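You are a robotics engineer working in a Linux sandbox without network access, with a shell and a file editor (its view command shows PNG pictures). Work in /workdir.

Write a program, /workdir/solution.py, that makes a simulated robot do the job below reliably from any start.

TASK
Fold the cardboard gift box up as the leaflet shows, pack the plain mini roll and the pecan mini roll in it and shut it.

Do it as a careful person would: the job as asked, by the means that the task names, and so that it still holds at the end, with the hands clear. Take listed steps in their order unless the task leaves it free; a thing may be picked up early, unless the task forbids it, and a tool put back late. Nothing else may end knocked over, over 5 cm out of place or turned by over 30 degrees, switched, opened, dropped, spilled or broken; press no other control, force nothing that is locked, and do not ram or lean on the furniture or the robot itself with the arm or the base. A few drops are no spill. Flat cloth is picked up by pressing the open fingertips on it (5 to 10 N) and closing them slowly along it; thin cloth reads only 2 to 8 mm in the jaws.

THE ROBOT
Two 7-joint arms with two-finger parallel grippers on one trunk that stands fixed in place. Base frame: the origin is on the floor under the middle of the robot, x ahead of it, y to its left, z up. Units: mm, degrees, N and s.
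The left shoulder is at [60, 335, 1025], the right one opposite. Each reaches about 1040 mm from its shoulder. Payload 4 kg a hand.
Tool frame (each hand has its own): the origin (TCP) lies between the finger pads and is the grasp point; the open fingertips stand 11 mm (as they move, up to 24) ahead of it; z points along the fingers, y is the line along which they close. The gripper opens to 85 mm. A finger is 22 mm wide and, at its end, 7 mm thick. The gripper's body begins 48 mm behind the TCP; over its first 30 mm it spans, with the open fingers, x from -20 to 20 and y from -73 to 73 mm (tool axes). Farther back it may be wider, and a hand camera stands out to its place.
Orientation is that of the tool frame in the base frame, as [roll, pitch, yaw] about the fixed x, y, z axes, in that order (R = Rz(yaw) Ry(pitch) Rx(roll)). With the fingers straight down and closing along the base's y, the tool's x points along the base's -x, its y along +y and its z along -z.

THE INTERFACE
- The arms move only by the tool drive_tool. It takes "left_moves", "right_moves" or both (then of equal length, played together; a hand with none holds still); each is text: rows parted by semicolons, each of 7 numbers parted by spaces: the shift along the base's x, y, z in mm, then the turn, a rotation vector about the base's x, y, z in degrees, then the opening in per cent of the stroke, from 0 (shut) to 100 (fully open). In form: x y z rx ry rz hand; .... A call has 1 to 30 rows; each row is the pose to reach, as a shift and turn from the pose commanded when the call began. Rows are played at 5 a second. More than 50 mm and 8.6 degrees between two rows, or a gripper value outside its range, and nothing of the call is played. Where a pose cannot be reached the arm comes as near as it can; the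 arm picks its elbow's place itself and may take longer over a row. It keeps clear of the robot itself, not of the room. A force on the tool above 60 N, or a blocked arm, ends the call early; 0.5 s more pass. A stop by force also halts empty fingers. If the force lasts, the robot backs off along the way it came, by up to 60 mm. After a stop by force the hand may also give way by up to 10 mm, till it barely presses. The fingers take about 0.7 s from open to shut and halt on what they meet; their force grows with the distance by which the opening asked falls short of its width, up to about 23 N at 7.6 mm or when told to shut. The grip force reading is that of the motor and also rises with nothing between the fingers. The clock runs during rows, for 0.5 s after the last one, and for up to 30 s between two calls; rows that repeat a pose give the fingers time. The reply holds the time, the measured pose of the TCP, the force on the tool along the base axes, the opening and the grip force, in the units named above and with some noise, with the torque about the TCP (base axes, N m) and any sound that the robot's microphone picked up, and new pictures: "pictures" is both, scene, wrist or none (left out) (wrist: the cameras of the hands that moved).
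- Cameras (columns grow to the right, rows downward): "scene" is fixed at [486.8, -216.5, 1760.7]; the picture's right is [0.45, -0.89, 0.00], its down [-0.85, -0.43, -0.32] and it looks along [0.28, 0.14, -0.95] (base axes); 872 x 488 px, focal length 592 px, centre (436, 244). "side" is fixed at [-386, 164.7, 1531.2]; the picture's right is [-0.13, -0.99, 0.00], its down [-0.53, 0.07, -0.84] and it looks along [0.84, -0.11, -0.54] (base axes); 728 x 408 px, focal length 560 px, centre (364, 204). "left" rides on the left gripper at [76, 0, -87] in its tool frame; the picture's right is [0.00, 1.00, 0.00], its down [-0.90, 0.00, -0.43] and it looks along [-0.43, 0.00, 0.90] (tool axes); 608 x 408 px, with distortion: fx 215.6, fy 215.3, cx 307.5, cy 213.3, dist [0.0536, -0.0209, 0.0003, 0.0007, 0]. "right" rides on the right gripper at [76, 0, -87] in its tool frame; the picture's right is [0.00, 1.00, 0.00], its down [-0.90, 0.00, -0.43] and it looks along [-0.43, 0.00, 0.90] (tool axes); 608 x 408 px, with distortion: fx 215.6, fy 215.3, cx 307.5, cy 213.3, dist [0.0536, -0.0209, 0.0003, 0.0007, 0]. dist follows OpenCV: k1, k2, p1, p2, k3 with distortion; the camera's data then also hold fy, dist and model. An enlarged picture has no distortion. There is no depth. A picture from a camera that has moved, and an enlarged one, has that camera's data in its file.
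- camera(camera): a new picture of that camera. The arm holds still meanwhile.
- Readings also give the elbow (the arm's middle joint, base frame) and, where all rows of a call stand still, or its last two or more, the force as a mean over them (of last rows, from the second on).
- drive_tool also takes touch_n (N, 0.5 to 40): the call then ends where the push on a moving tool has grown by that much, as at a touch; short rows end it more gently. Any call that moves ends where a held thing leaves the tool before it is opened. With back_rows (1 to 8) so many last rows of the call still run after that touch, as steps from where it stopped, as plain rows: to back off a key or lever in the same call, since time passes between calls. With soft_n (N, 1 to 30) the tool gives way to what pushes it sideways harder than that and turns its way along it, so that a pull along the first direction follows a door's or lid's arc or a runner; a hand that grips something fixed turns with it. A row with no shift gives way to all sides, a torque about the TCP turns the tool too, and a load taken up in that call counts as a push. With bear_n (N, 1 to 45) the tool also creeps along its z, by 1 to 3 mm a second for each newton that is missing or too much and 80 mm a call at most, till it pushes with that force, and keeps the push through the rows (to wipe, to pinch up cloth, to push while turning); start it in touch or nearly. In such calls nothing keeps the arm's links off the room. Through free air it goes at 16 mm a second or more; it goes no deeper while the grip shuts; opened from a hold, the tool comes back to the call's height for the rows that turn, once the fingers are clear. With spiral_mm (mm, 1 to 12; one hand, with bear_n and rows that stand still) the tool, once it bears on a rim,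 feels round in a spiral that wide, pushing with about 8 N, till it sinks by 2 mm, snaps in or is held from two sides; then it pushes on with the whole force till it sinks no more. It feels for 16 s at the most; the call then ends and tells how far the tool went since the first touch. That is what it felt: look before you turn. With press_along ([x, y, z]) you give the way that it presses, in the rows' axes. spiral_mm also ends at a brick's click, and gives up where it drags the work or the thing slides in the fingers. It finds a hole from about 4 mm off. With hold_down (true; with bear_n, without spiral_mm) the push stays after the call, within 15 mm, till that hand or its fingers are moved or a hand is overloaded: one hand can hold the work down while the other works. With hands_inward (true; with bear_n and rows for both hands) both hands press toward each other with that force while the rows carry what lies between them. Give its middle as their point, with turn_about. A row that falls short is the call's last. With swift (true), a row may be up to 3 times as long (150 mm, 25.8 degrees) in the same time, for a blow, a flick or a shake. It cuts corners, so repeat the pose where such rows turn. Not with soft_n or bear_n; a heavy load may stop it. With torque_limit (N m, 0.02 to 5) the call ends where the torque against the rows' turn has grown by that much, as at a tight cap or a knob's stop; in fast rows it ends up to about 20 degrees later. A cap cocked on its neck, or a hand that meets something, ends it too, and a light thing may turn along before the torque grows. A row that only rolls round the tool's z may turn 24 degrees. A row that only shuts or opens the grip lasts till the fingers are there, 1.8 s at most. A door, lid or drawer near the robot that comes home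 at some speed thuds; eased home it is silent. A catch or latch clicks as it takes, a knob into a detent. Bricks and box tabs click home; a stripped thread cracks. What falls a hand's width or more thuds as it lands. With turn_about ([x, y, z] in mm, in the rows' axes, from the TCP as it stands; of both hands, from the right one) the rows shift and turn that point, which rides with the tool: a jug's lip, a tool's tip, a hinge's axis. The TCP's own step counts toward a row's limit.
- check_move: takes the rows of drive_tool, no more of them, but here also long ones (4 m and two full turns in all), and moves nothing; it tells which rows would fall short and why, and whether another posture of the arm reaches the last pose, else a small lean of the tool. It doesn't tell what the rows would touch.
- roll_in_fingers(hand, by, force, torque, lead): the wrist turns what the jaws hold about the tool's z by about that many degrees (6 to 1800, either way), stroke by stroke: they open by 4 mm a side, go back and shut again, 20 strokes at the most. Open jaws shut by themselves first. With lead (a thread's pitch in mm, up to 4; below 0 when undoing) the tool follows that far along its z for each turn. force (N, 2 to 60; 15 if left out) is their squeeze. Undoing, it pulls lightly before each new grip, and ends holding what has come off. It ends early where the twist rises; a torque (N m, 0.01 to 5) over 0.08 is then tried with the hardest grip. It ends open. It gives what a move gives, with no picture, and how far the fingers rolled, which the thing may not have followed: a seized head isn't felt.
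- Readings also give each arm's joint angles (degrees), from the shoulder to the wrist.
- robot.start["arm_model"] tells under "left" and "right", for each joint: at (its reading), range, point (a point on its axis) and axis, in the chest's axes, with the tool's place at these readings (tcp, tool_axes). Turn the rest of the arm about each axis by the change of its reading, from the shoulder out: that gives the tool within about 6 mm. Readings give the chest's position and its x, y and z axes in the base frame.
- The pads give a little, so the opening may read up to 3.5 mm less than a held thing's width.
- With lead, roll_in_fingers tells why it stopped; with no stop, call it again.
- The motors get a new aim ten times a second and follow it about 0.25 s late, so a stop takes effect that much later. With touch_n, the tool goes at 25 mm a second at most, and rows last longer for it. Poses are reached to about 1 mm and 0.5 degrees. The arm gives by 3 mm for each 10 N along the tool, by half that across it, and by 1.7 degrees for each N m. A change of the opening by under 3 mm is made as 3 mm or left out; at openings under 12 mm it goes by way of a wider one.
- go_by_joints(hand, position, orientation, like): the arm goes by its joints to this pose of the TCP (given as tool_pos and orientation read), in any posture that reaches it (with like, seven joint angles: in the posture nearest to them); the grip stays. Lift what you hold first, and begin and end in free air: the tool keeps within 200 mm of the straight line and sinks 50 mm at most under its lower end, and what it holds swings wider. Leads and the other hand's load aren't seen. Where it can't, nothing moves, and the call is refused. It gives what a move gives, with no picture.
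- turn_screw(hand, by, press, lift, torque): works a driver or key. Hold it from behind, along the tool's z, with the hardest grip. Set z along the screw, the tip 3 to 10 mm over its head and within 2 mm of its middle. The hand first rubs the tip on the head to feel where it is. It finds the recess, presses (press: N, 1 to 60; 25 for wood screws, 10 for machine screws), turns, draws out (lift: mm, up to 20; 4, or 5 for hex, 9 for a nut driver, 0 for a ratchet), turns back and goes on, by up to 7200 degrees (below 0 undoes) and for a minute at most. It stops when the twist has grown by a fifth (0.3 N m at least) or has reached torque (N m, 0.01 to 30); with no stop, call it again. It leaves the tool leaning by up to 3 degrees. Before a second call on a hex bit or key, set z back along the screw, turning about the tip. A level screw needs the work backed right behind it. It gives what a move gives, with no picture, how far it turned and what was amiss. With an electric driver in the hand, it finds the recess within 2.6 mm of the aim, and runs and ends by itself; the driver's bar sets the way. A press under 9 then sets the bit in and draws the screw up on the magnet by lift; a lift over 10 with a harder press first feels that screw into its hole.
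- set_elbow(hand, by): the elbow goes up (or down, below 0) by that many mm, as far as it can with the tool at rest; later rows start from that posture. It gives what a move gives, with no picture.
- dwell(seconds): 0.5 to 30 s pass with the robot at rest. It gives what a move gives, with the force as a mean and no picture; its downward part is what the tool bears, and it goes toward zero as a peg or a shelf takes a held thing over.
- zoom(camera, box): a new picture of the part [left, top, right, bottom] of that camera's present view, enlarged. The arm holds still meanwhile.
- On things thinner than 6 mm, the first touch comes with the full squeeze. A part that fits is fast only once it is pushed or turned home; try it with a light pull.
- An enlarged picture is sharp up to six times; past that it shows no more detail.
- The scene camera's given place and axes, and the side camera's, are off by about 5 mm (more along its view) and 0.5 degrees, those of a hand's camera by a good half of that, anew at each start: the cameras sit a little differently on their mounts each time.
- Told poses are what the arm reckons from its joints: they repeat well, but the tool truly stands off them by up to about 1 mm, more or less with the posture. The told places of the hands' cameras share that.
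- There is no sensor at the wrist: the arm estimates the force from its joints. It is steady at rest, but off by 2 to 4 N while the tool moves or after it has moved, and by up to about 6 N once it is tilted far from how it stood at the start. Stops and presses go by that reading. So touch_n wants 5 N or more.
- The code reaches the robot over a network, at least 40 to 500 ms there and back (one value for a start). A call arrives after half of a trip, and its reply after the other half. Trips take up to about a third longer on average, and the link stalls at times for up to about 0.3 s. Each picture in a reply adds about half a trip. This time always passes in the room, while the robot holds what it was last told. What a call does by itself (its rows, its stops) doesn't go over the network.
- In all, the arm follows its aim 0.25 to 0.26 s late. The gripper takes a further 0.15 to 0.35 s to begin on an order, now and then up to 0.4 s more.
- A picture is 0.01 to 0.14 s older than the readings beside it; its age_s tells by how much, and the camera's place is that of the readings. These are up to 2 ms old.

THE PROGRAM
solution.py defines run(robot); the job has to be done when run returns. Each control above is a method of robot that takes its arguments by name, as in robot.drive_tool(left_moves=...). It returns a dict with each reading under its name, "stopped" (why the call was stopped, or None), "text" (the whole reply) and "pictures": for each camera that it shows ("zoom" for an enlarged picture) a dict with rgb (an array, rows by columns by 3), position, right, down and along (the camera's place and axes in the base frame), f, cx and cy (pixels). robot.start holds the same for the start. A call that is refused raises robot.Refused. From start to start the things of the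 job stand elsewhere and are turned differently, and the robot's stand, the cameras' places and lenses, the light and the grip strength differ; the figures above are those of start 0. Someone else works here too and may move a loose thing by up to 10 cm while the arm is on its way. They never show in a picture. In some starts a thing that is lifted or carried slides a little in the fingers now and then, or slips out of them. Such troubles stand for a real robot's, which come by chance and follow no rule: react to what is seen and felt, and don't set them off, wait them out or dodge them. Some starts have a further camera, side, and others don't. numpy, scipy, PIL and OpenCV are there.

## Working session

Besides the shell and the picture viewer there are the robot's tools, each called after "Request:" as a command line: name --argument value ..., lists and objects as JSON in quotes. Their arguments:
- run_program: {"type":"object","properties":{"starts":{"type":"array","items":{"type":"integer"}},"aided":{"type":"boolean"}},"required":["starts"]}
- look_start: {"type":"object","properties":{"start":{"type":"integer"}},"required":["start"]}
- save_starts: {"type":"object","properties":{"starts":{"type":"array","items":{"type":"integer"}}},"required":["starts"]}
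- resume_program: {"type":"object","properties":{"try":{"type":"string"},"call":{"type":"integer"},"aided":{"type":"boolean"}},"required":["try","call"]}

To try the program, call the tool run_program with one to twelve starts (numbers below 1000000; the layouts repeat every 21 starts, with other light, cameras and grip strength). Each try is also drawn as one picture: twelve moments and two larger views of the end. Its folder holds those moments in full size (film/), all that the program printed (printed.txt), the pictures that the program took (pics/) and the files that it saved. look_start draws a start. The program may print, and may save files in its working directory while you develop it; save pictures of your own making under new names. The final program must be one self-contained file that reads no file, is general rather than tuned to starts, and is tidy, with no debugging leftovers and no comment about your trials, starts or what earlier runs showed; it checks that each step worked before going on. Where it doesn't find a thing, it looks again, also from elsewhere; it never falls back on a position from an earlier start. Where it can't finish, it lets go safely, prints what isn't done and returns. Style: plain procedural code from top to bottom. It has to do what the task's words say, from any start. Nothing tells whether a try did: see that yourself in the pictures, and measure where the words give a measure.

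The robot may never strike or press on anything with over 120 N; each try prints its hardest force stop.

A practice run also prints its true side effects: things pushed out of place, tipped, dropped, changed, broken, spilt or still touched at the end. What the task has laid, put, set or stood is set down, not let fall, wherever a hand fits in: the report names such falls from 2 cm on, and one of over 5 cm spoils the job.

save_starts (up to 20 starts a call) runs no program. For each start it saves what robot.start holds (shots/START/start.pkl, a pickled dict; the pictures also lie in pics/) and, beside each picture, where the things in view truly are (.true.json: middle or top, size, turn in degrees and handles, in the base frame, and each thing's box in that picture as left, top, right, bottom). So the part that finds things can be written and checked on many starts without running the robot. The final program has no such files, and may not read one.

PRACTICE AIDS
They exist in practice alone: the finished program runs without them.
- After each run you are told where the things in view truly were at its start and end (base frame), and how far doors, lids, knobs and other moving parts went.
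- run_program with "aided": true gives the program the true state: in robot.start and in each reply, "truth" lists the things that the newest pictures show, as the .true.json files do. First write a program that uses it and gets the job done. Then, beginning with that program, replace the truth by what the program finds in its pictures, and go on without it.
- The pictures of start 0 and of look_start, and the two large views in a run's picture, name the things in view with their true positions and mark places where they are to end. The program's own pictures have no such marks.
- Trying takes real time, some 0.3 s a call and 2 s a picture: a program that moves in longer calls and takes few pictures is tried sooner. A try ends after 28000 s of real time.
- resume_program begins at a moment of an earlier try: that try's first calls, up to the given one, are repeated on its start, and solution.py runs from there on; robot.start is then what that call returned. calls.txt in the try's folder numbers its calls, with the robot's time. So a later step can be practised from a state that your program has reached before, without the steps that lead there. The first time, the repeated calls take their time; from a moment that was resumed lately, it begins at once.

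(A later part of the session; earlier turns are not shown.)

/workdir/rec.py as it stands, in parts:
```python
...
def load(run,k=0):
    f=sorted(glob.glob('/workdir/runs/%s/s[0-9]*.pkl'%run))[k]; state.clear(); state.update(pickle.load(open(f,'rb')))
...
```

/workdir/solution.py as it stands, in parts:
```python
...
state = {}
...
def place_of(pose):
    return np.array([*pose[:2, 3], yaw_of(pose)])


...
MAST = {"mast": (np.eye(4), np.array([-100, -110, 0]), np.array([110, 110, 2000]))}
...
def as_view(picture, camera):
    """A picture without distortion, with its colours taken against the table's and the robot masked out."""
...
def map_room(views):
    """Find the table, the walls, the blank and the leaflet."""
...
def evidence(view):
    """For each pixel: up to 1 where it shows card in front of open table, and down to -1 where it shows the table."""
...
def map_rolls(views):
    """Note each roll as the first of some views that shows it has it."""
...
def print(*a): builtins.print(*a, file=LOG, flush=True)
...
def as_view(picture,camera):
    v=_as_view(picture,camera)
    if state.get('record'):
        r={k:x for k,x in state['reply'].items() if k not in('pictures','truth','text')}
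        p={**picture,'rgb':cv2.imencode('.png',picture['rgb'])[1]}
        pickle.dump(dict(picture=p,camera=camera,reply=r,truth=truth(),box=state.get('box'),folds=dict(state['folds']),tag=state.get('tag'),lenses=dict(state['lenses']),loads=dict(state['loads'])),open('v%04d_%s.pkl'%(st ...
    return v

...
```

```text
truly, parts that move: cardboard gift box left front ear turns from 90 (shut) to 0 (open) degrees: -0 at the start, -28.2 to 149.6 on the way, 89.6 at the end; cardboard gift box left side turns from 90 (shut) to 0 (open) degrees: 0 at the start, 0 to 146.9 on the way, 89.7 at the end; cardboard gift box right side turns from 90 (shut) to 0 (open) degrees: 0 at the start, 0 to 147 on the way, 89.7 at the end; cardboard gift box front wall turns from 90 (shut) to 0 (open) degrees: -0 at the start, -0.4 to 90.6 on the way, 89.4 at the end; cardboard gift box wall top turns from 90 (shut) to 0 (open) degrees: -0 at the start, -0.5 to 94.2 on the way, 92.7 at the end; cardboard gift box left back ear turns from 90 (shut) to 0 (open) degrees: 0 at the start, -28.1 to 149.7 on the way, 89.4 at the end; cardboard gift box right back ear turns from 90 (shut) to 0 (open) degrees: 0 at the start, -28.6 to 149.6 on the way, 89.4 at the end; cardboard gift box inner wall turns from 90 (shut) to 0 (open) degrees: -0 at the start, -1.1 to 128.4 on the way, 86.4 at the end

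start 61: the program ran to its end; ended at 1470 s after 797 calls; force stops 0; side effects: none; picture: runs/094_start61/film.png
truly, at the start (base frame, mm): cardboard gift box middle [696.0, 270.0, 741.0], turned 47.0 degrees; plain mini roll middle [659.0, -273.0, 767.0], turned 98.0 degrees; cardboard gift box inside top [695.0, 271.0, 743.0], turned 47.0 degrees; pecan mini roll middle [636.0, -115.0, 767.0], turned 98.0 degrees; cardboard gift box left lid wing middle [505.0, 313.0, 741.0], turned to 0.0 degrees (shut 90.0, open 0.0); cardboard gift box left back ear middle [560.0, 248.0, 741.0], turned to 0.0 degrees (shut 90.0, open 0.0); cardboard gift box lid middle [573.0, 383.0, 741.0], turned to -0.0 degrees (shut 90.0, open 0.0); cardboard gift box lid flap middle [517.0, 435.0, 741.0], turned to -0.0 degrees (shut 90.0, open 0.0); cardboard gift box back wall middle [633.0, 329.0, 741.0], turned to -0.0 degrees (shut 90.0, open 0.0); cardboard gift box left side middle [623.0, 190.0, 741.0], turned to 0.0 degrees (shut 90.0, open 0.0); cardboard gift box right lid wing middle [637.0, 457.0, 741.0], turned to 0.0 degrees (shut 90.0, open 0.0); narrow serving board middle [647.0, -194.0, 744.0], turned 8.0 degrees; cardboard gift box left front ear middle [688.0, 131.0, 741.0], turned to 0.0 degrees (shut 90.0, open 0.0); cardboard gift box right back ear middle [707.0, 408.0, 741.0], turned to 0.0 degrees (shut 90.0, open 0.0); cardboard gift box front wall middle [760.0, 212.0, 741.0], turned to -0.0 degrees (shut 90.0, open 0.0); cardboard gift box right side middle [770.0, 350.0, 741.0], turned to -0.0 degrees (shut 90.0, open 0.0)
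truly, at the end (base frame, mm): cardboard gift box middle [666.0, 122.0, 741.0], turned 43.0 degrees; plain mini roll middle [643.0, 149.0, 762.0], turned 43.0 degrees; cardboard gift box inside top [664.0, 123.0, 743.0], turned 43.0 degrees; pecan mini roll middle [677.0, 106.0, 762.0], turned -137.0 degrees
truly, parts that move: cardboard gift box left lid wing turns from 90 (shut) to 0 (open) degrees: 0 at the start, 0 to 166.9 on the way, 96.8 at the end; cardboard gift box left back ear turns from 90 (shut) to 0 (open) degrees: 0 at the start, -27.9 to 149.3 on the way, 89.4 at the end; cardboard gift box lid turns from 90 (shut) to 0 (open) degrees: -0 at the start, -0.6 to 94.9 on the way, 94.9 at the end; cardboard gift box lid flap turns from 90 (shut) to 0 (open) degrees: -0 at the start, -2.2 to 103.2 on the way, 84.8 at the end; cardboard gift box back wall turns from 90 (shut) to 0 (open) degrees: -0 at the start, -2 to 87.6 on the way, 87.6 at the end; cardboard gift box left side turns from 90 (shut) to 0 (open) degrees: 0 at the start, 0 to 146.2 on the way, 89.7 at the end; cardboard gift box right lid wing turns from 90 (shut) to 0 (open) degrees: 0 at the start, 0 to 172 on the way, 100.2 at the end; cardboard gift box left front ear turns from 90 (shut) to 0 (open) degrees: 0 at the start, -27.9 to 149.5 on the way, 89.6 at the end

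start 46: the program ran to its end; ended at 1261 s after 683 calls; force stops 0; side effects: none; picture: runs/094_start46/film.png
truly, at the start (base frame, mm): cardboard gift box middle [583.0, -18.0, 741.0], turned -170.0 degrees; plain mini roll middle [850.0, -222.0, 767.0], turned -63.0 degrees; cardboard gift box inside top [583.0, -20.0, 743.0], turned -170.0 degrees; pecan mini roll middle [923.0, -365.0, 767.0], turned -63.0 degrees; cardboard gift box inner wall middle [559.0, 121.0, 741.0], turned to -0.0 degrees (shut 90.0, open 0.0); cardboard gift box wall top middle [564.0, 94.0, 741.0], turned to -0.0 degrees (shut 90.0, open 0.0); cardboard gift box front wall middle [568.0, 67.0, 741.0], turned to -0.0 degrees (shut 90.0, open 0.0); cardboard gift box right front ear middle [461.0, 49.0, 741.0], turned to -0.0 degrees (shut 90.0, open 0.0); cardboard gift box left front ear middle [675.0, 86.0, 741.0], turned to -0.0 degrees (shut 90.0, open 0.0); cardboard gift box right side middle [476.0, -37.0, 741.0], turned to 0.0 degrees (shut 90.0, open 0.0); leaflet middle [773.0, 233.0, 873.0], turned -36.0 degrees; cardboard gift box left side middle [690.0, 0.0, 741.0], turned to 0.0 degrees (shut 90.0, open 0.0); cardboard gift box back wall middle [597.0, -104.0, 741.0], turned to -0.0 degrees (shut 90.0, open 0.0); cardboard gift box right back ear middle [490.0, -121.0, 741.0], turned to 0.0 degrees (shut 90.0, open 0.0); cardboard gift box left back ear middle [704.0, -85.0, 741.0], turned to 0.0 degrees (shut 90.0, open 0.0); cardboard gift box right lid wing middle [515.0, -203.0, 741.0], turned to 0.0 degrees (shut 90.0, open 0.0)
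truly, at the end (base frame, mm): cardboard gift box middle [447.0, -26.0, 741.0], turned -59.0 degrees; plain mini roll middle [479.0, -9.0, 762.0], turned 121.0 degrees; cardboard gift box inside top [449.0, -25.0, 743.0], turned -59.0 degrees; pecan mini roll middle [436.0, -40.0, 762.0], turned 121.0 degrees; cardboard gift box right front ear middle [425.0, -103.0, 766.0], turned to 89.6 degrees (shut 90.0, open 0.0); cardboard gift box wall top middle [397.0, -56.0, 790.0], turned to 92.6 degrees (shut 90.0, open 0.0); cardboard gift box right side middle [491.0, -98.0, 766.0], turned to 89.7 degrees (shut 90.0, open 0.0); cardboard gift box right lid wing middle [490.0, -89.0, 771.0], turned to 101.0 degrees (shut 90.0, open 0.0); cardboard gift box front wall middle [394.0, -58.0, 766.0], turned to 89.4 degrees (shut 90.0, open 0.0)
truly, parts that move: cardboard gift box inner wall turns from 90 (shut) to 0 (open) degrees: -0 at the start, -0.2 to 125.4 on the way, 86.6 at the end; cardboard gift box wall top turns from 90 (shut) to 0 (open) degrees: -0 at the start, -0.4 to 94 on the way, 92.6 at the end; cardboard gift box front wall turns from 90 (shut) to 0 (open) degrees: -0 at the start, -1.7 to 90.6 on the way, 89.4 at the end; cardboard gift box right front ear turns from 90 (shut) to 0 (open) degrees: -0 at the start, -29.6 to 149.7 on the way, 89.6 at the end; cardboard gift box left front ear turns from 90 (shut) to 0 (open) degrees: -0 at the start, -23.4 to 150.4 on the way, 89.6 at the end; cardboard gift box right side turns from 90 (shut) to 0 (open) degrees: 0 at the start, 0 to 147.2 on the way, 89.7 at the end; cardboard gift box left side turns from 90 (shut) to 0 (open) degrees: 0 at the start, 0 to 144.7 on the way, 89.7 at the end; cardboard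 gift box back wall turns from 90 (shut) to 0 (open) degrees: -0 at the start, -0.9 to 88.6 on the way, 87.6 at the end

start 70: the program ran to its end; ended at 1490 s after 725 calls; force stops 0; side effects: none; picture: runs/094_start70/film.png
truly, at the start (base frame, mm): cardboard gift box middle [532.0, -80.0, 741.0], turned 37.0 degrees; plain mini roll middle [951.0, -200.0, 767.0], turned -129.0 degrees; cardboard gift box inside top [531.0, -78.0, 743.0], turned 37.0 degrees; pecan mini roll middle [851.0, -325.0, 767.0], turned -129.0 degrees; cardboard gift box left front ear middle [499.0, -215.0, 741.0], turned to -0.0 degrees (shut 90.0, open 0.0); cardboard gift box left side middle [446.0, -145.0, 741.0], turned to 0.0 degrees (shut 90.0, open 0.0); cardboard gift box wall top middle [601.0, -170.0, 741.0], turned to -0.0 degrees (shut 90.0, open 0.0); cardboard gift box inner wall middle [618.0, -192.0, 741.0], turned to -0.0 degrees (shut 90.0, open 0.0); cardboard gift box front wall middle [585.0, -148.0, 741.0], turned to -0.0 degrees (shut 90.0, open 0.0); cardboard gift box lid flap middle [385.0, 114.0, 741.0], turned to 0.0 degrees (shut 90.0, open 0.0); cardboard gift box right lid wing middle [507.0, 115.0, 741.0], turned to 0.0 degrees (shut 90.0, open 0.0); cardboard gift box lid middle [431.0, 54.0, 741.0], turned to -0.0 degrees (shut 90.0, open 0.0); cardboard gift box left back ear middle [394.0, -77.0, 741.0], turned to 0.0 degrees (shut 90.0, open 0.0); cardboard gift box back wall middle [480.0, -11.0, 741.0], turned to -0.0 degrees (shut 90.0, open 0.0); cardboard gift box right back ear middle [567.0, 54.0, 741.0], turned to 0.0 degrees (shut 90.0, open 0.0); cardboard gift box left lid wing middle [352.0, -3.0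, 741.0], turned to 0.0 degrees (shut 90.0, open 0.0)
truly, at the end (base frame, mm): cardboard gift box middle [559.0, -78.0, 741.0], turned 136.0 degrees; plain mini roll middle [533.0, -103.0, 762.0], turned -44.0 degrees; cardboard gift box inside top [558.0, -79.0, 743.0], turned 136.0 degrees; pecan mini roll middle [574.0, -67.0, 762.0], turned -43.0 degrees; cardboard gift box left back ear middle [559.0, -159.0, 766.0], turned to 89.5 degrees (shut 90.0, open 0.0); cardboard gift box back wall middle [516.0, -123.0, 766.0], turned to 88.2 degrees (shut 90.0, open 0.0)
truly, parts that move: cardboard gift box left front ear turns from 90 (shut) to 0 (open) degrees: -0 at the start, -31.7 to 150.2 on the way, 89.6 at the end; cardboard gift box left side turns from 90 (shut) to 0 (open) degrees: 0 at the start, 0 to 147.7 on the way, 89.6 at the end; cardboard gift box wall top turns from 90 (shut) to 0 (open) degrees: -0 at the start, -0.5 to 94 on the way, 92.8 at the end; cardboard gift box inner wall turns from 90 (shut) to 0 (open) degrees: -0 at the start, -0 to 126.7 on the way, 86.4 at the end; cardboard gift box front wall turns from 90 (shut) to 0 (open) degrees: -0 at the start, -0.3 to 90.6 on the way, 89.4 at the end; cardboard gift box lid flap turns from 90 (shut) to 0 (open) degrees: 0 at the start, -1.5 to 106.5 on the way, 85.2 at the end; cardboard gift box right lid wing turns from 90 (shut) to 0 (open) degrees: 0 at the start, 0 to 171.7 on the way, 100.8 at the end; cardboard gift box lid turns from 90 (shut) to 0 (open) degrees: -0 at the start, -0.5 to 94.6 on the way, 94.6 at the end

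start 47: the program ran to its end; ended at 1343 s after 679 calls; force stops 0; side effects: none; picture: runs/094_start47/film.png
truly, at the start (base frame, mm): cardboard gift box middle [642.0, 236.0, 741.0], turned 158.0 degrees; plain mini roll middle [777.0, -270.0, 767.0], turned 144.0 degrees; cardboard gift box inside top [641.0, 234.0, 743.0], turned 158.0 degrees; pecan mini roll middle [648.0, -175.0, 767.0], turned 144.0 degrees; cardboard gift box right back ear middle [509.0, 196.0, 741.0], turned to 0.0 degrees (shut 90.0, open 0.0); cardboard gift box right side middle [541.0, 276.0, 741.0], turned to 0.0 degrees (shut 90.0, open 0.0); cardboard gift box right lid wing middle [489.0, 114.0, 741.0], turned to 0.0 degrees (shut 90.0, open 0.0); cardboard gift box back wall middle [610.0, 156.0, 741.0], turned to -0.0 degrees (shut 90.0, open 0.0); cardboard gift box lid middle [580.0, 80.0, 741.0], turned to -0.0 degrees (shut 90.0, open 0.0); narrow serving board middle [713.0, -223.0, 744.0], turned 54.0 degrees; cardboard gift box lid flap middle [552.0, 9.0, 741.0], turned to 0.0 degrees (shut 90.0, open 0.0); cardboard gift box right front ear middle [573.0, 357.0, 741.0], turned to -0.0 degrees (shut 90.0, open 0.0); cardboard gift box front wall middle [674.0, 316.0, 741.0], turned to -0.0 degrees (shut 90.0, open 0.0); cardboard gift box wall top middle [684.0, 342.0, 741.0], turned to -0.0 degrees (shut 90.0, open 0.0); cardboard gift box left back ear middle [711.0, 116.0, 741.0], turned to 0.0 degrees (shut 90.0, open 0.0); cardboard gift box left lid wing middle [670.0, 42.0, 741.0], turned to 0.0 degrees (shut 90.0, open 0.0)
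truly, at the end (base frame, mm): cardboard gift box middle [598.0, 50.0, 741.0], turned 106.0 degrees; plain mini roll middle [561.0, 48.0, 762.0], turned 106.0 degrees; cardboard gift box inside top [596.0, 50.0, 743.0], turned 106.0 degrees; pecan mini roll middle [614.0, 62.0, 762.0], turned 107.0 degrees
truly, parts that move: cardboard gift box right back ear turns from 90 (shut) to 0 (open) degrees: 0 at the start, -32.6 to 151 on the way, 89.4 at the end; cardboard gift box right side turns from 90 (shut) to 0 (open) degrees: 0 at the start, 0 to 147.9 on the way, 89.7 at the end; cardboard gift box right lid wing turns from 90 (shut) to 0 (open) degrees: 0 at the start, 0 to 170.1 on the way, 99.8 at the end; cardboard gift box back wall turns from 90 (shut) to 0 (open) degrees: -0 at the start, -1.3 to 87.7 on the way, 87.6 at the end; cardboard gift box lid turns from 90 (shut) to 0 (open) degrees: -0 at the start, -0.7 to 95.2 on the way, 95.2 at the end; cardboard gift box lid flap turns from 90 (shut) to 0 (open) degrees: 0 at the start, -0.9 to 108.1 on the way, 84.4 at the end; cardboard gift box right front ear turns from 90 (shut) to 0 (open) degrees: -0 at the start, -32.6 to 149.6 on the way, 89.6 at the end; cardboard gift box front wall turns from 90 (shut) to 0 (open) degrees: -0 at the start, -1 to 90.6 on the way, 89.4 at the end

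start 50: the program ran to its end; ended at 1253 s after 667 calls; force stops 0; side effects: none; picture: runs/094_start50/film.png
truly, at the start (base frame, mm): cardboard gift box middle [606.0, 230.0, 741.0], turned -175.0 degrees; plain mini roll middle [802.0, -241.0, 767.0], turned 151.0 degrees; cardboard gift box inside top [606.0, 228.0, 743.0], turned -175.0 degrees; pecan mini roll middle [662.0, -162.0, 767.0], turned 151.0 degrees; cardboard gift box right side middle [498.0, 222.0, 741.0], turned to 0.0 degrees (shut 90.0, open 0.0); cardboard gift box right back ear middle [505.0, 136.0, 741.0], turned to 0.0 degrees (shut 90.0, open 0.0); cardboard gift box right front ear middle [491.0, 309.0, 741.0], turned to -0.0 degrees (shut 90.0, open 0.0); cardboard gift box back wall middle [613.0, 144.0, 741.0], turned to -0.0 degrees (shut 90.0, open 0.0); cardboard gift box front wall middle [599.0, 316.0, 741.0], turned to -0.0 degrees (shut 90.0, open 0.0); cardboard gift box right lid wing middle [522.0, 53.0, 741.0], turned to 0.0 degrees (shut 90.0, open 0.0); cardboard gift box wall top middle [597.0, 344.0, 741.0], turned to -0.0 degrees (shut 90.0, open 0.0); cardboard gift box lid middle [619.0, 63.0, 741.0], turned to -0.0 degrees (shut 90.0, open 0.0); cardboard gift box inner wall middle [595.0, 371.0, 741.0], turned to -0.0 degrees (shut 90.0, open 0.0); cardboard gift box left side middle [714.0, 239.0, 741.0], turned to 0.0 degrees (shut 90.0, open 0.0); cardboard gift box left back ear middle [721.0, 153.0, 741.0], turned to 0.0 degrees (shut 90.0, open 0.0); cardboard gift box left front ear middle [707.0, 326.0, 741.0], turned to -0.0 degrees (shut 90.0, open 0.0)
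truly, at the end (base frame, mm): cardboard gift box middle [599.0, 49.0, 741.0], turned 106.0 degrees; plain mini roll middle [564.0, 42.0, 762.0], turned 106.0 degrees; cardboard gift box inside top [598.0, 48.0, 743.0], turned 106.0 degrees; pecan mini roll middle [615.0, 60.0, 762.0], turned 106.0 degrees
truly, parts that move: cardboard gift box right side turns from 90 (shut) to 0 (open) degrees: 0 at the start, 0 to 147.2 on the way, 89.8 at the end; cardboard gift box right back ear turns from 90 (shut) to 0 (open) degrees: 0 at the start, -29.3 to 150.1 on the way, 89.4 at the end; cardboard gift box right front ear turns from 90 (shut) to 0 (open) degrees: -0 at the start, -29.3 to 150.2 on the way, 89.6 at the end; cardboard gift box back wall turns from 90 (shut) to 0 (open) degrees: -0 at the start, -1.3 to 88 on the way, 87.7 at the end; cardboard gift box front wall turns from 90 (shut) to 0 (open) degrees: -0 at the start, -1.9 to 90.6 on the way, 89.4 at the end; cardboard gift box right lid wing turns from 90 (shut) to 0 (open) degrees: 0 at the start, 0 to 169.8 on the way, 99.5 at the end; cardboard gift box wall top turns from 90 (shut) to 0 (open) degrees: -0 at the start, -0.4 to 95.1 on the way, 93.4 at the end; cardboard gift box lid turns from 90 (shut) to 0 (open) degrees: -0 at the start, -0.4 to 95.3 on the way, 95.3 at the end

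start 53: the program ran to its end; ended at 216 s after 114 calls; force stops 0; side effects: none; picture: runs/094_start53/film.png
truly, at the start (base frame, mm): cardboard gift box middle [401.0, -216.0, 741.0], turned 151.0 degrees; plain mini roll middle [403.0, -618.0, 767.0], turned -6.0 degrees; cardboard gift box inside top [401.0, -218.0, 743.0], turned 151.0 degrees; pecan mini roll middle [562.0, -635.0, 767.0], turned -6.0 degrees; cardboard gift box right front ear middle [348.0, -88.0, 741.0], turned to -0.0 degrees (shut 90.0, open 0.0); cardboard gift box inner wall middle [469.0, -92.0, 741.0], turned to -0.0 degrees (shut 90.0, open 0.0); cardboard gift box wall top middle [456.0, -116.0, 741.0], turned to -0.0 degrees (shut 90.0, open 0.0); cardboard gift box front wall middle [443.0, -141.0, 741.0], turned to -0.0 degrees (shut 90.0, open 0.0); cardboard gift box right side middle [306.0, -164.0, 741.0], turned to 0.0 degrees (shut 90.0, open 0.0); cardboard gift box left front ear middle [539.0, -191.0, 741.0], turned to -0.0 degrees (shut 90.0, open 0.0); cardboard gift box right back ear middle [265.0, -240.0, 741.0], turned to 0.0 degrees (shut 90.0, open 0.0); narrow serving board middle [482.0, -626.0, 744.0], turned -96.0 degrees; cardboard gift box back wall middle [360.0, -292.0, 741.0], turned to -0.0 degrees (shut 90.0, open 0.0); cardboard gift box left side middle [497.0, -268.0, 741.0], turned to 0.0 degrees (shut 90.0, open 0.0); cardboard gift box lid flap middle [285.0, -430.0, 741.0], turned to 0.0 degrees (shut 90.0, open 0.0); cardboard gift box right lid wing middle [234.0, -319.0, 741.0], turned to 0.0 degrees (shut 90.0, open 0.0)
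truly, at the end (base frame, mm): cardboard gift box middle [401.0, -216.0, 741.0], turned 151.0 degrees; plain mini roll middle [403.0, -618.0, 767.0], turned -6.0 degrees; cardboard gift box inside top [401.0, -218.0, 743.0], turned 151.0 degrees; pecan mini roll middle [562.0, -635.0, 767.0], turned -6.0 degrees; cardboard gift box lid middle [321.0, -363.0, 741.0], turned to -0.0 degrees (shut 90.0, open 0.0); cardboard gift box lid flap middle [285.0, -430.0, 741.0], turned to 0.0 degrees (shut 90.0, open 0.0); cardboard gift box left lid wing middle [406.0, -412.0, 741.0], turned to 0.0 degrees (shut 90.0, open 0.0); cardboard gift box back wall middle [360.0, -292.0, 741.0], turned to -0.0 degrees (shut 90.0, open 0.0); cardboard gift box right lid wing middle [234.0, -319.0, 741.0], turned to 0.0 degrees (shut 90.0, open 0.0); cardboard gift box left back ear middle [456.0, -344.0, 741.0], turned to 0.0 degrees (shut 90.0, open 0.0); cardboard gift box right back ear middle [265.0, -240.0, 741.0], turned to 0.0 degrees (shut 90.0, open 0.0); cardboard gift box left side middle [497.0, -268.0, 741.0], turned to 0.0 degrees (shut 90.0, open 0.0); cardboard gift box right side middle [306.0, -164.0, 741.0], turned to 0.0 degrees (shut 90.0, open 0.0); cardboard gift box front wall middle [443.0, -141.0, 741.0], turned to -0.0 degrees (shut 90.0, open 0.0); narrow serving board middle [482.0, -626.0, 744.0], turned -96.0 degrees; cardboard gift box left front ear middle [539.0, -191.0, 741.0], turned to -0.0 degrees (shut 90.0, open 0.0)
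truly, parts that move: cardboard gift box right front ear turns from 90 (shut) to 0 (open) degrees: -0 at the start, -0 to -0 on the way, -0 at the end; cardboard gift box inner wall turns from 90 (shut) to 0 (open) degrees: -0 at the start, -0 to -0 on the way, -0 at the end; cardboard gift box wall top turns from 90 (shut) to 0 (open) degrees: -0 at the start, -0 to -0 on the way, -0 at the end; cardboard gift box front wall turns from 90 (shut) to 0 (open) degrees: -0 at the start, -0 to -0 on the way, -0 at the end; cardboard gift box right side turns from 90 (shut) to 0 (open) degrees: 0 at the start, 0 to 0 on the way, 0 at the end; cardboard gift box left front ear turns from 90 (shut) to 0 (open) degrees: -0 at the start, -0 to -0 on the way, -0 at the end; cardboard gift box right back ear turns from 90 (shut) to 0 (open) degrees: 0 at the start, 0 to 0 on the way, 0 at the end; cardboard gift box back wall turns from 90 (shut) to 0 (open) degrees: -0 at the start, -0 to -0 on the way, -0 at the end

start 56: the program ran to its end; ended at 1174 s after 655 calls; force stops 0; side effects: none; picture: runs/094_start56/film.png
truly, at the start (base frame, mm): cardboard gift box middle [439.0, -252.0, 741.0], turned 38.0 degrees; plain mini roll middle [355.0, -571.0, 767.0], turned -65.0 degrees; cardboard gift box inside top [438.0, -250.0, 743.0], turned 38.0 degrees; pecan mini roll middle [423.0, -716.0, 767.0], turned -65.0 degrees; narrow serving board middle [389.0, -644.0, 744.0], turned -155.0 degrees; cardboard gift box right lid wing middle [413.0, -57.0, 741.0], turned to 0.0 degrees (shut 90.0, open 0.0); cardboard gift box right back ear middle [473.0, -117.0, 741.0], turned to 0.0 degrees (shut 90.0, open 0.0); cardboard gift box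 left front ear middle [406.0, -387.0, 741.0], turned to -0.0 degrees (shut 90.0, open 0.0); cardboard gift box lid middle [337.0, -119.0, 741.0], turned to -0.0 degrees (shut 90.0, open 0.0); cardboard gift box back wall middle [386.0, -183.0, 741.0], turned to -0.0 degrees (shut 90.0, open 0.0); cardboard gift box right side middle [525.0, -185.0, 741.0], turned to 0.0 degrees (shut 90.0, open 0.0); cardboard gift box lid flap middle [290.0, -58.0, 741.0], turned to 0.0 degrees (shut 90.0, open 0.0); cardboard gift box inner wall middle [525.0, -364.0, 741.0], turned to -0.0 degrees (shut 90.0, open 0.0); cardboard gift box wall top middle [509.0, -342.0, 741.0], turned to -0.0 degrees (shut 90.0, open 0.0); cardboard gift box front wall middle [492.0, -320.0, 741.0], turned to -0.0 degrees (shut 90.0, open 0.0); cardboard gift box right front ear middle [578.0, -255.0, 741.0], turned to -0.0 degrees (shut 90.0, open 0.0)
truly, at the end (base frame, mm): cardboard gift box middle [554.0, -26.0, 741.0], turned 137.0 degrees; plain mini roll middle [527.0, -49.0, 762.0], turned -43.0 degrees; cardboard gift box inside top [553.0, -27.0, 743.0], turned 137.0 degrees; pecan mini roll middle [564.0, -10.0, 762.0], turned -43.0 degrees; narrow serving board middle [390.0, -645.0, 744.0], turned -155.0 degrees
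truly, parts that move: cardboard gift box right lid wing turns from 90 (shut) to 0 (open) degrees: 0 at the start, 0 to 171.4 on the way, 100.2 at the end; cardboard gift box right back ear turns from 90 (shut) to 0 (open) degrees: 0 at the start, -27.9 to 149.9 on the way, 89.4 at the end; cardboard gift box left front ear turns from 90 (shut) to 0 (open) degrees: -0 at the start, -38.9 to 150.1 on the way, 89.6 at the end; cardboard gift box lid turns from 90 (shut) to 0 (open) degrees: -0 at the start, -0.5 to 95.2 on the way, 95.2 at the end; cardboard gift box back wall turns from 90 (shut) to 0 (open) degrees: -0 at the start, -1.3 to 90.5 on the way, 87.6 at the end; cardboard gift box right side turns from 90 (shut) to 0 (open) degrees: 0 at the start, 0 to 146.7 on the way, 89.7 at the end; cardboard gift box lid flap turns from 90 (shut) to 0 (open) degrees: 0 at the start, -1.6 to 103 on the way, 84.5 at the end; cardboard gift box inner wall turns from 90 (shut) to 0 (open) degrees: -0 at the start, -0.5 to 128.5 on the way, 86.2 at the end

start 57: the program ran to its end; ended at 1305 s after 662 calls; force stops 0; side effects: none; picture: runs/094_start57/film.png
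truly, at the start (base frame, mm): cardboard gift box middle [645.0, 218.0, 741.0], turned -157.0 degrees; plain mini roll middle [690.0, -137.0, 767.0], turned -33.0 degrees; cardboard gift box inside top [646.0, 217.0, 743.0], turned -157.0 degrees; pecan mini roll middle [824.0, -225.0, 767.0], turned -33.0 degrees; cardboard gift box right front ear middle [511.0, 256.0, 741.0], turned to -0.0 degrees (shut 90.0, open 0.0); cardboard gift box wall top middle [601.0, 323.0, 741.0], turned to -0.0 degrees (shut 90.0, open 0.0); cardboard gift box inner wall middle [590.0, 349.0, 741.0], turned to -0.0 degrees (shut 90.0, open 0.0); cardboard gift box front wall middle [612.0, 298.0, 741.0], turned to -0.0 degrees (shut 90.0, open 0.0); cardboard gift box right side middle [545.0, 176.0, 741.0], turned to 0.0 degrees (shut 90.0, open 0.0); cardboard gift box left front ear middle [711.0, 341.0, 741.0], turned to -0.0 degrees (shut 90.0, open 0.0); cardboard gift box right back ear middle [579.0, 97.0, 741.0], turned to 0.0 degrees (shut 90.0, open 0.0); cardboard gift box back wall middle [679.0, 139.0, 741.0], turned to -0.0 degrees (shut 90.0, open 0.0); cardboard gift box left side middle [745.0, 261.0, 741.0], turned to 0.0 degrees (shut 90.0, open 0.0); narrow serving board middle [757.0, -181.0, 744.0], turned -123.0 degrees; cardboard gift box right lid wing middle [622.0, 23.0, 741.0], turned to 0.0 degrees (shut 90.0, open 0.0); cardboard gift box left back ear middle [779.0, 182.0, 741.0], turned to 0.0 degrees (shut 90.0, open 0.0)
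truly, at the end (base frame, mm): cardboard gift box middle [626.0, 125.0, 741.0], turned 30.0 degrees; plain mini roll middle [608.0, 155.0, 762.0], turned 30.0 degrees; cardboard gift box inside top [625.0, 126.0, 743.0], turned 30.0 degrees; pecan mini roll middle [631.0, 108.0, 762.0], turned 29.0 degrees; cardboard gift box left back ear middle [548.0, 147.0, 766.0], turned to 89.4 degrees (shut 90.0, open 0.0); cardboard gift box back wall middle [595.0, 179.0, 766.0], turned to 87.5 degrees (shut 90.0, open 0.0)
truly, parts that move: cardboard gift box right front ear turns from 90 (shut) to 0 (open) degrees: -0 at the start, -33.3 to 150 on the way, 89.6 at the end; cardboard gift box wall top turns from 90 (shut) to 0 (open) degrees: -0 at the start, -0.5 to 95 on the way, 92.3 at the end; cardboard gift box inner wall turns from 90 (shut) to 0 (open) degrees: -0 at the start, -0.9 to 123.9 on the way, 86.9 at the end; cardboard gift box front wall turns from 90 (shut) to 0 (open) degrees: -0 at the start, -0.2 to 90.6 on the way, 89.4 at the end; cardboard gift box right side turns from 90 (shut) to 0 (open) degrees: 0 at the start, 0 to 148.1 on the way, 89.6 at the end; cardboard gift box left front ear turns from 90 (shut) to 0 (open) degrees: -0 at the start, -22.3 to 149.8 on the way, 89.6 at the end; cardboard gift box right back ear turns from 90 (shut) to 0 (open) degrees: 0 at the start, -33.2 to 150.1 on the way, 89.4 at the end; cardboard gift box back wall turns from 90 (shut) to 0 (open) degrees: -0 at the start, -0.8 to 87.8 on the way, 87.5 at the end
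```

```bash
cd /workdir; cat > tr.sh <<'E'
#!/bin/bash
# tr.sh RUN : troubles of each start of a run
for d in /workdir/runs/$1_start*; do echo "--- ${d##*start}: $(grep -c ^again $d/log.txt) again"; grep -E "Could|Giving|STOP|MEET|at its end|agreement 0.[0-7]" $d/log.txt | grep -v "left the tool" | cut -c1-${2:-150} | uniq -c | head -8; done
E
chmod +x tr.sh; ./tr.sh 094; for s in 58 79 63 69 70 46; do echo "--- $s"; grep -E "BOARD|pressed|dragged|board off|NEARER|DIRECT|  find" runs/094_start$s/log.txt | cut -c1-150; done
```

```text
--- 46: 0 again
      1     right hand out of reach, approached as far as the arm can: row 9 (row 9: joint 6, 7 at its end (1 is at the shoulder); short by 2.0 mm and 3.0 deg
      1     right hand out of reach, approached as far as the arm can: row 9 (row 9: joint 6, 7 at its end (1 is at the shoulder); short by 23.0 mm and 7.0 de
--- 47: 0 again
--- 50: 0 again
--- 53: 0 again
      3   agreement 0.00 left
      3   agreement 0.00 right
      1   agreement 0.00 scene
      3   agreement 0.00 left
      3   agreement 0.00 right
      1   agreement 0.00 scene
      3   agreement 0.00 left
      3   agreement 0.00 right
--- 56: 0 again
--- 57: 0 again
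--- 58: 0 again
      4 Could not pack the plain roll: the plain roll is out of reach.
      1 Giving up: the hands cannot pack the plain roll. Not done: pack the plain roll; pack the pecan roll; shut the lid.
--- 61: 0 again
--- 63: 1 again
      1     left hand out of reach, approached as far as the arm can: row 4 (row 4: joint 1 at its end (1 is at the shoulder); short by 27.0 mm and 2.0 degree
      3 Could not put the serving board back: the serving board cannot be moved.
--- 69: 0 again
--- 70: 0 again
--- 79: 0 again
--- 58
  find plain [ 976. -134.   85.] 767.0 [0.3 2.  0.  0.  0. ]
  find plain [ 976. -134.   86.] 767.0 [0.4 1.5 0.  0.5 0. ]
  find plain [ 976. -134.   86.] 767.0 [0.3 2.  0.  0.5 0. ]
  find plain [ 976. -134.   85.] 767.0 [0.3 2.  0.  0.  0. ]
--- 79
  find plain [ 978. -134.   86.] 767.0 [1.  0.6 0.  0.5 0. ]
BOARD [985.3 -55.7  85. ] [-120  -90    0] 6.709294150045799 right [-4.  23.6 30.9  1. ] [ 0.8 -0.1 -0.6]
   pressed [-3.  -1.1  6.1] [0.8 1.4 6.6]
   dragged [2.1 1.6 5.2] [2.8 2.4 6. ]
  find plain [ 860. -226.   86.] 767.0 [ 0.6 -1.5  0.   0.   0. ]
NEARER right [ 859.5 -225.5] 86.0 -> 1.710728194122031 [ 739.5 -165.5] 126.0 (np.float64(-20.0), 0, 0)
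  find plain [ 742. -162.  127.] 759.0 [ 0.7 -2.4  0.   1.   0. ]
DIRECT right (-10, 0, 0)
  find pecan [874. -64.  85.] 767.0 [ 1.6 -1.9  0.  -1.   0. ]
BOARD [ 866.  -143.8   85. ] [-30  45   0] 0.0 right [-12.   12.6  34.5   1. ] [ 0.5 -0.  -0.9]
   pressed [-2.8 -0.3  7.6] [1.  0.8 6.2]
   dragged [1.7 0.2 5.2] [ 2.8 -0.7  6.3]
  find pecan [845. -20.  84.] 767.0 [ 2.2 -1.8  0.  -0.5  0. ]
NEARER right [845. -20.] 84.5 -> 2.421875 [ 755. -140.] 84.5 (np.float64(-15.0), -40, 0)
  find pecan [ 758. -134.   84.] 759.0 [ 1.6 -1.4  0.  -1.   0. ]
DIRECT right (-10, 0, 0)
   board off by [141.8  59.6   0. ] -1.0
BOARD [ 843.5 -115.3   84. ] [141.8  59.6   0. ] 1.618772660987584 right [-12.   23.6  30.9   1. ] [ 0.8 -0.1 -0.6]
   pressed [-2.  -1.5  5.9] [0.9 0.4 6.6]
   dragged [-2.3 -1.7  6.4] [0.9 0.4 6.4]
   board off by [1.5 1.5 0. ] -1.0
--- 63
  find plain [988. -89.  71.] 767.0 [ 1.5 -1.1  0.   1.   0. ]
BOARD [ 960.5 -161.9   69.5] [-120  -90    0] 2.508897555256522 right [ 0.  21.5 32.   1. ] [ 0.7 -0.3 -0.6]
   pressed [-1.8 -3.4  4.6] [1.  0.3 5.2]
   dragged [1.3 1.4 5. ] [2.6 1.9 5.3]
  find plain [ 869. -178.   68.] 767.0 [ 1.4  0.5  0.  -2.   0. ]
DIRECT right (-10, -30, 180)
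  find pecan [ 818. -342.   69.] 767.0 [ 0.6 -0.3  0.   0.   0. ]
DIRECT right (-10, -15, 0)
   board off by [127.5 156.    0. ] -1.0
BOARD [ 833.  -317.9   68.5] [127.5 156.    0. ] 10.65744293155277 right [-4.  23.6 30.9  1. ] [ 0.8 -0.3 -0.6]
   board off by [139.5 187.5   0. ] -1.5
BOARD [ 821.  -349.4   68. ] [139.5 187.5   0. ] 12.11765003375843 right [-4.  23.6 30.9  1. ] [ 0.8 -0.3 -0.6]
   board off by [126.  151.5   0. ] -1.5
BOARD [ 834.5 -313.4   68. ] [126.  151.5   0. ] 10.34074869359222 right [-8.  23.6 30.9  1. ] [ 0.8 -0.3 -0.6]
   board off by [112.5 118.5   0. ] -1.5
BOARD [ 848.  -280.4   68. ] [112.5 118.5   0. ] 0.004800004884600639 right [-12.   23.6  30.9   1. ] [ 0.8 -0.3 -0.6]
   pressed [-1.6  0.   6. ] [ 1.  -0.5  5.3]
   dragged [-0.9 -0.9  5.6] [ 0.6 -2.1  5. ]
   board off by [ 0.  -1.5  0. ] -1.0
--- 69
  find plain [ 894. -191.   84.] 767.0 [ 0.1 -1.   0.  -0.5  0. ]
BOARD [ 901.3 -111.6   85. ] [-150  -45    0] 1.29464567619043 right [ 0.  19.4 33.   1. ] [ 0.7 -0.1 -0.7]
   pressed [-1.  -1.4  4.5] [1.  0.4 5.5]
   dragged [2.1 2.1 5.1] [3.3 1.4 5.4]
  find plain [ 744. -234.   84.] 767.0 [ 1.  -0.4  0.   0.5  0. ]
DIRECT right (0, 0, 0)
  find pecan [758. -72.  84.] 767.0 [ 0.5 -0.5  0.  -1.   0. ]
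DIRECT right (0, -30, 0)
   board off by [148.5  45.    0. ] 0.0
BOARD [ 752.8 -156.6   85. ] [148.5  45.    0. ] 0.0 right [-10.1  16.9  33.7   1. ] [ 0.6 -0.2 -0.8]
   pressed [-1.  -0.9  7.4] [0.8 0.1 4.9]
   dragged [-0.5  0.4  6.2] [0.2 0.1 5.1]
   board off by [ 1.5 -3.   0. ] 3.5
--- 70
  find plain [ 950. -202.   50.] 767.0 [ 2.2  0.5  0.  -1.   0. ]
BOARD [ 903.1 -261.8   51. ] [-120   45    0] 0.942259656897491 right [-4.  17.2 33.7  1. ] [ 0.5 -0.4 -0.8]
   pressed [-1.8  0.1  4.2] [0.6 1.  5. ]
   dragged [4.5 0.7 3.7] [2.9 0.1 5. ]
  find plain [ 832. -157.   50.] 767.0 [ 1.4 -0.1  0.  -0.5  0. ]
DIRECT right (0, -30, 180)
  find pecan [ 732. -284.   48.] 767.0 [ 1.8  0.2  0.  -1.5  0. ]
DIRECT right (0, 0, 0)
   board off by [120.  -37.5   0. ] -2.0
BOARD [ 783.1 -224.3   49. ] [120.  -37.5   0. ] 0.0 right [-13.9  16.9  33.7   1. ] [ 0.6 -0.3 -0.8]
   pressed [-2.7 -0.3  7.4] [1.2 0.1 5.1]
   dragged [-3.4  1.1  6.6] [1.2 1.4 5.1]
   board off by [ 1.5 -1.5  0. ] -1.0
--- 46
  find plain [ 850. -222.  117.] 767.0 [0.2 0.4 0.  0.  0. ]
DIRECT right (-10, 30, 0)
  find pecan [ 922. -362.  115.] 767.0 [-0.7 -0.2  0.  -2.   0. ]
BOARD [ 887.3 -290.   117.5] [-180   45    0] 0.0 right [ 6.1 16.9 33.7  1. ] [ 0.5  0.4 -0.8]
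   pressed [-1.3 -0.2  5.1] [1.5 0.5 5.2]
   dragged [ 1.3 -0.8  9. ] [ 3.2 -0.3  5.3]
  find pecan [ 744. -318.  116.] 767.0 [-0.2  0.7  0.   0.5  0. ]
DIRECT right (0, 0, 0)
   board off by [178.5 -30.    0. ] -1.0
BOARD [ 708.8 -260.   116.5] [178.5 -30.    0. ] 0.0 right [-13.9  16.9  33.7   1. ] [ 0.5  0.4 -0.8]
   pressed [-2.4 -0.1  8.1] [1.1 0.3 5.2]
   dragged [-1.8  0.9  7. ] [0.2 0.1 5.3]
   board off by [0.  1.5 0. ] -3.0
```

```bash
cd /workdir && cat runs/094_start53/log.txt | cut -c1-200 | head -30
```

```text
  agreement 0.00 left
  agreement 0.00 left
  agreement 0.00 left
  agreement 0.00 right
  agreement 0.00 right
  agreement 0.00 right
  agreement 0.00 scene
CAL False {}
  agreement 0.00 left
  agreement 0.00 left
  agreement 0.00 left
  agreement 0.00 right
  agreement 0.00 right
  agreement 0.00 right
  agreement 0.00 scene
CAL False {}
  agreement 0.00 left
  agreement 0.00 left
  agreement 0.00 left
  agreement 0.00 right
  agreement 0.00 right
  agreement 0.00 right
  agreement 0.00 scene
CAL False {}
Giving up: the flat blank is not to be found. Not done: raise the left side; raise the right side; turn in the left front ear; turn in the right front ear; turn in the left back ear; turn in the right
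```

View /workdir/runs/094_start53/pics/000_scene.png

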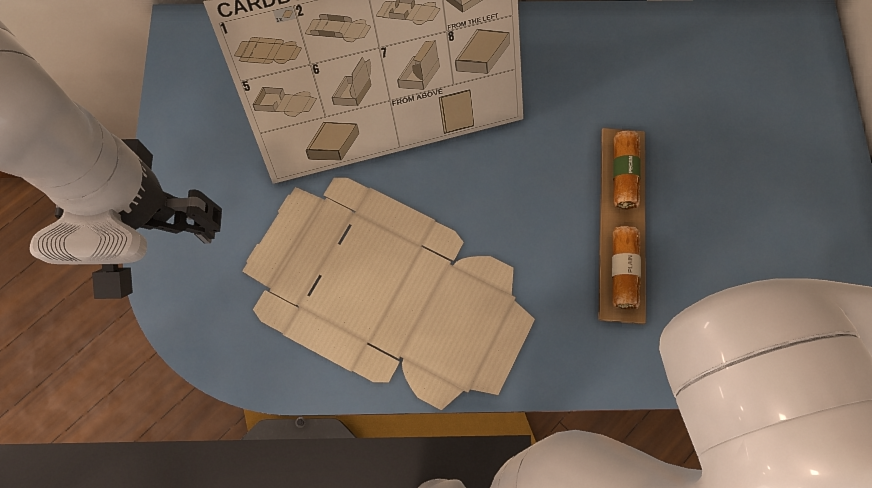

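```bash
cd /workdir && cat > rp.py <<'E'
"""replay saved views: exec(open('/workdir/rp.py').read()); V(run,calls,cam); ST(run,calls)"""
import os,pickle,glob; os.chdir('/tmp')
exec(open('/workdir/solution.py').read()); import builtins; print=builtins.print; as_view=_as_view; agreement=_agreement
def fresh():
    state.clear(); state.update(clicks=0,busy=set(),holder=None,loads={},lenses={},whites={},blocks=dict(MAST),folds={},packed={})
def V(f):
    d=pickle.load(open(f,'rb')); state['reply']=d['reply']; state['lenses']=d['lenses']; state['loads']=d['loads']
    p={**d['picture'],'rgb':cv2.imdecode(d['picture']['rgb'],1)}; v=as_view(p,d['camera']); v['d']=d; return v
def files(run,pat='*'): return sorted(glob.glob('/workdir/runs/%s/v%s.pkl'%(run,pat)))
def ST(run,calls=None):
    fs=sorted(glob.glob('/workdir/runs/%s/s*.pkl'%run)); fs=[f for f in fs if calls is None or int(f[-8:-4])<=calls]
    state.clear(); state.update(pickle.load(open(fs[-1],'rb')))
E
cat > /tmp/t.py <<'E'
exec(open('/workdir/rp.py').read()); fresh()
F=files('094_start53'); print([f.split('/')[-1] for f in F[:16]])
vs=[V(f) for f in F[:4] if 'v0000' in f]; print(map_room(vs), place_of(state['box']), state['leaflet'])
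v=V([f for f in F if 'v0000' not in f][0]); print(v['camera'],map_room([v]), place_of(state['box']), state['leaflet'],state['whites'])
map_rolls([v])
ims=[np.clip(state['free']*4,0,255),state['taken']*255.,np.clip(state['inside']*2+128,0,255)]
top=np.hstack(ims).astype(np.uint8)
e=((evidence(v)+1)*127).astype(np.uint8); b=np.clip(v['blue']*250+160,0,255).astype(np.uint8)
cv2.imwrite('/workdir/my/a.png',np.vstack([top,cv2.resize(np.hstack([e,b]),(1320,370))]))
E
python /tmp/t.py
```

```text
['v0000_left.pkl', 'v0000_right.pkl', 'v0000_scene.pkl', 'v0000_side.pkl', 'v0007_scene.pkl', 'v0010_left.pkl', 'v0015_left.pkl', 'v0023_left.pkl', 'v0028_right.pkl', 'v0033_right.pkl', 'v0040_right.pkl', 'v0043_scene.pkl', 'v0044_scene.pkl', 'v0046_left.pkl', 'v0051_left.pkl', 'v0058_left.pkl']
True [ 400. -220.  152.] [ 707. -252.   15.]
scene True [795. 295.  92.] [ 710. -253.    9.] {'left': array([ 0. , -0. ,  0.1], dtype=float32), 'right': array([ 0.1, -0.1,  0.1], dtype=float32), 'scene': array([ 0.1, -0.1,  0. ], dtype=float32), 'side': array([ 0.1, -0.1,  0.1], dtype=float32)}
```

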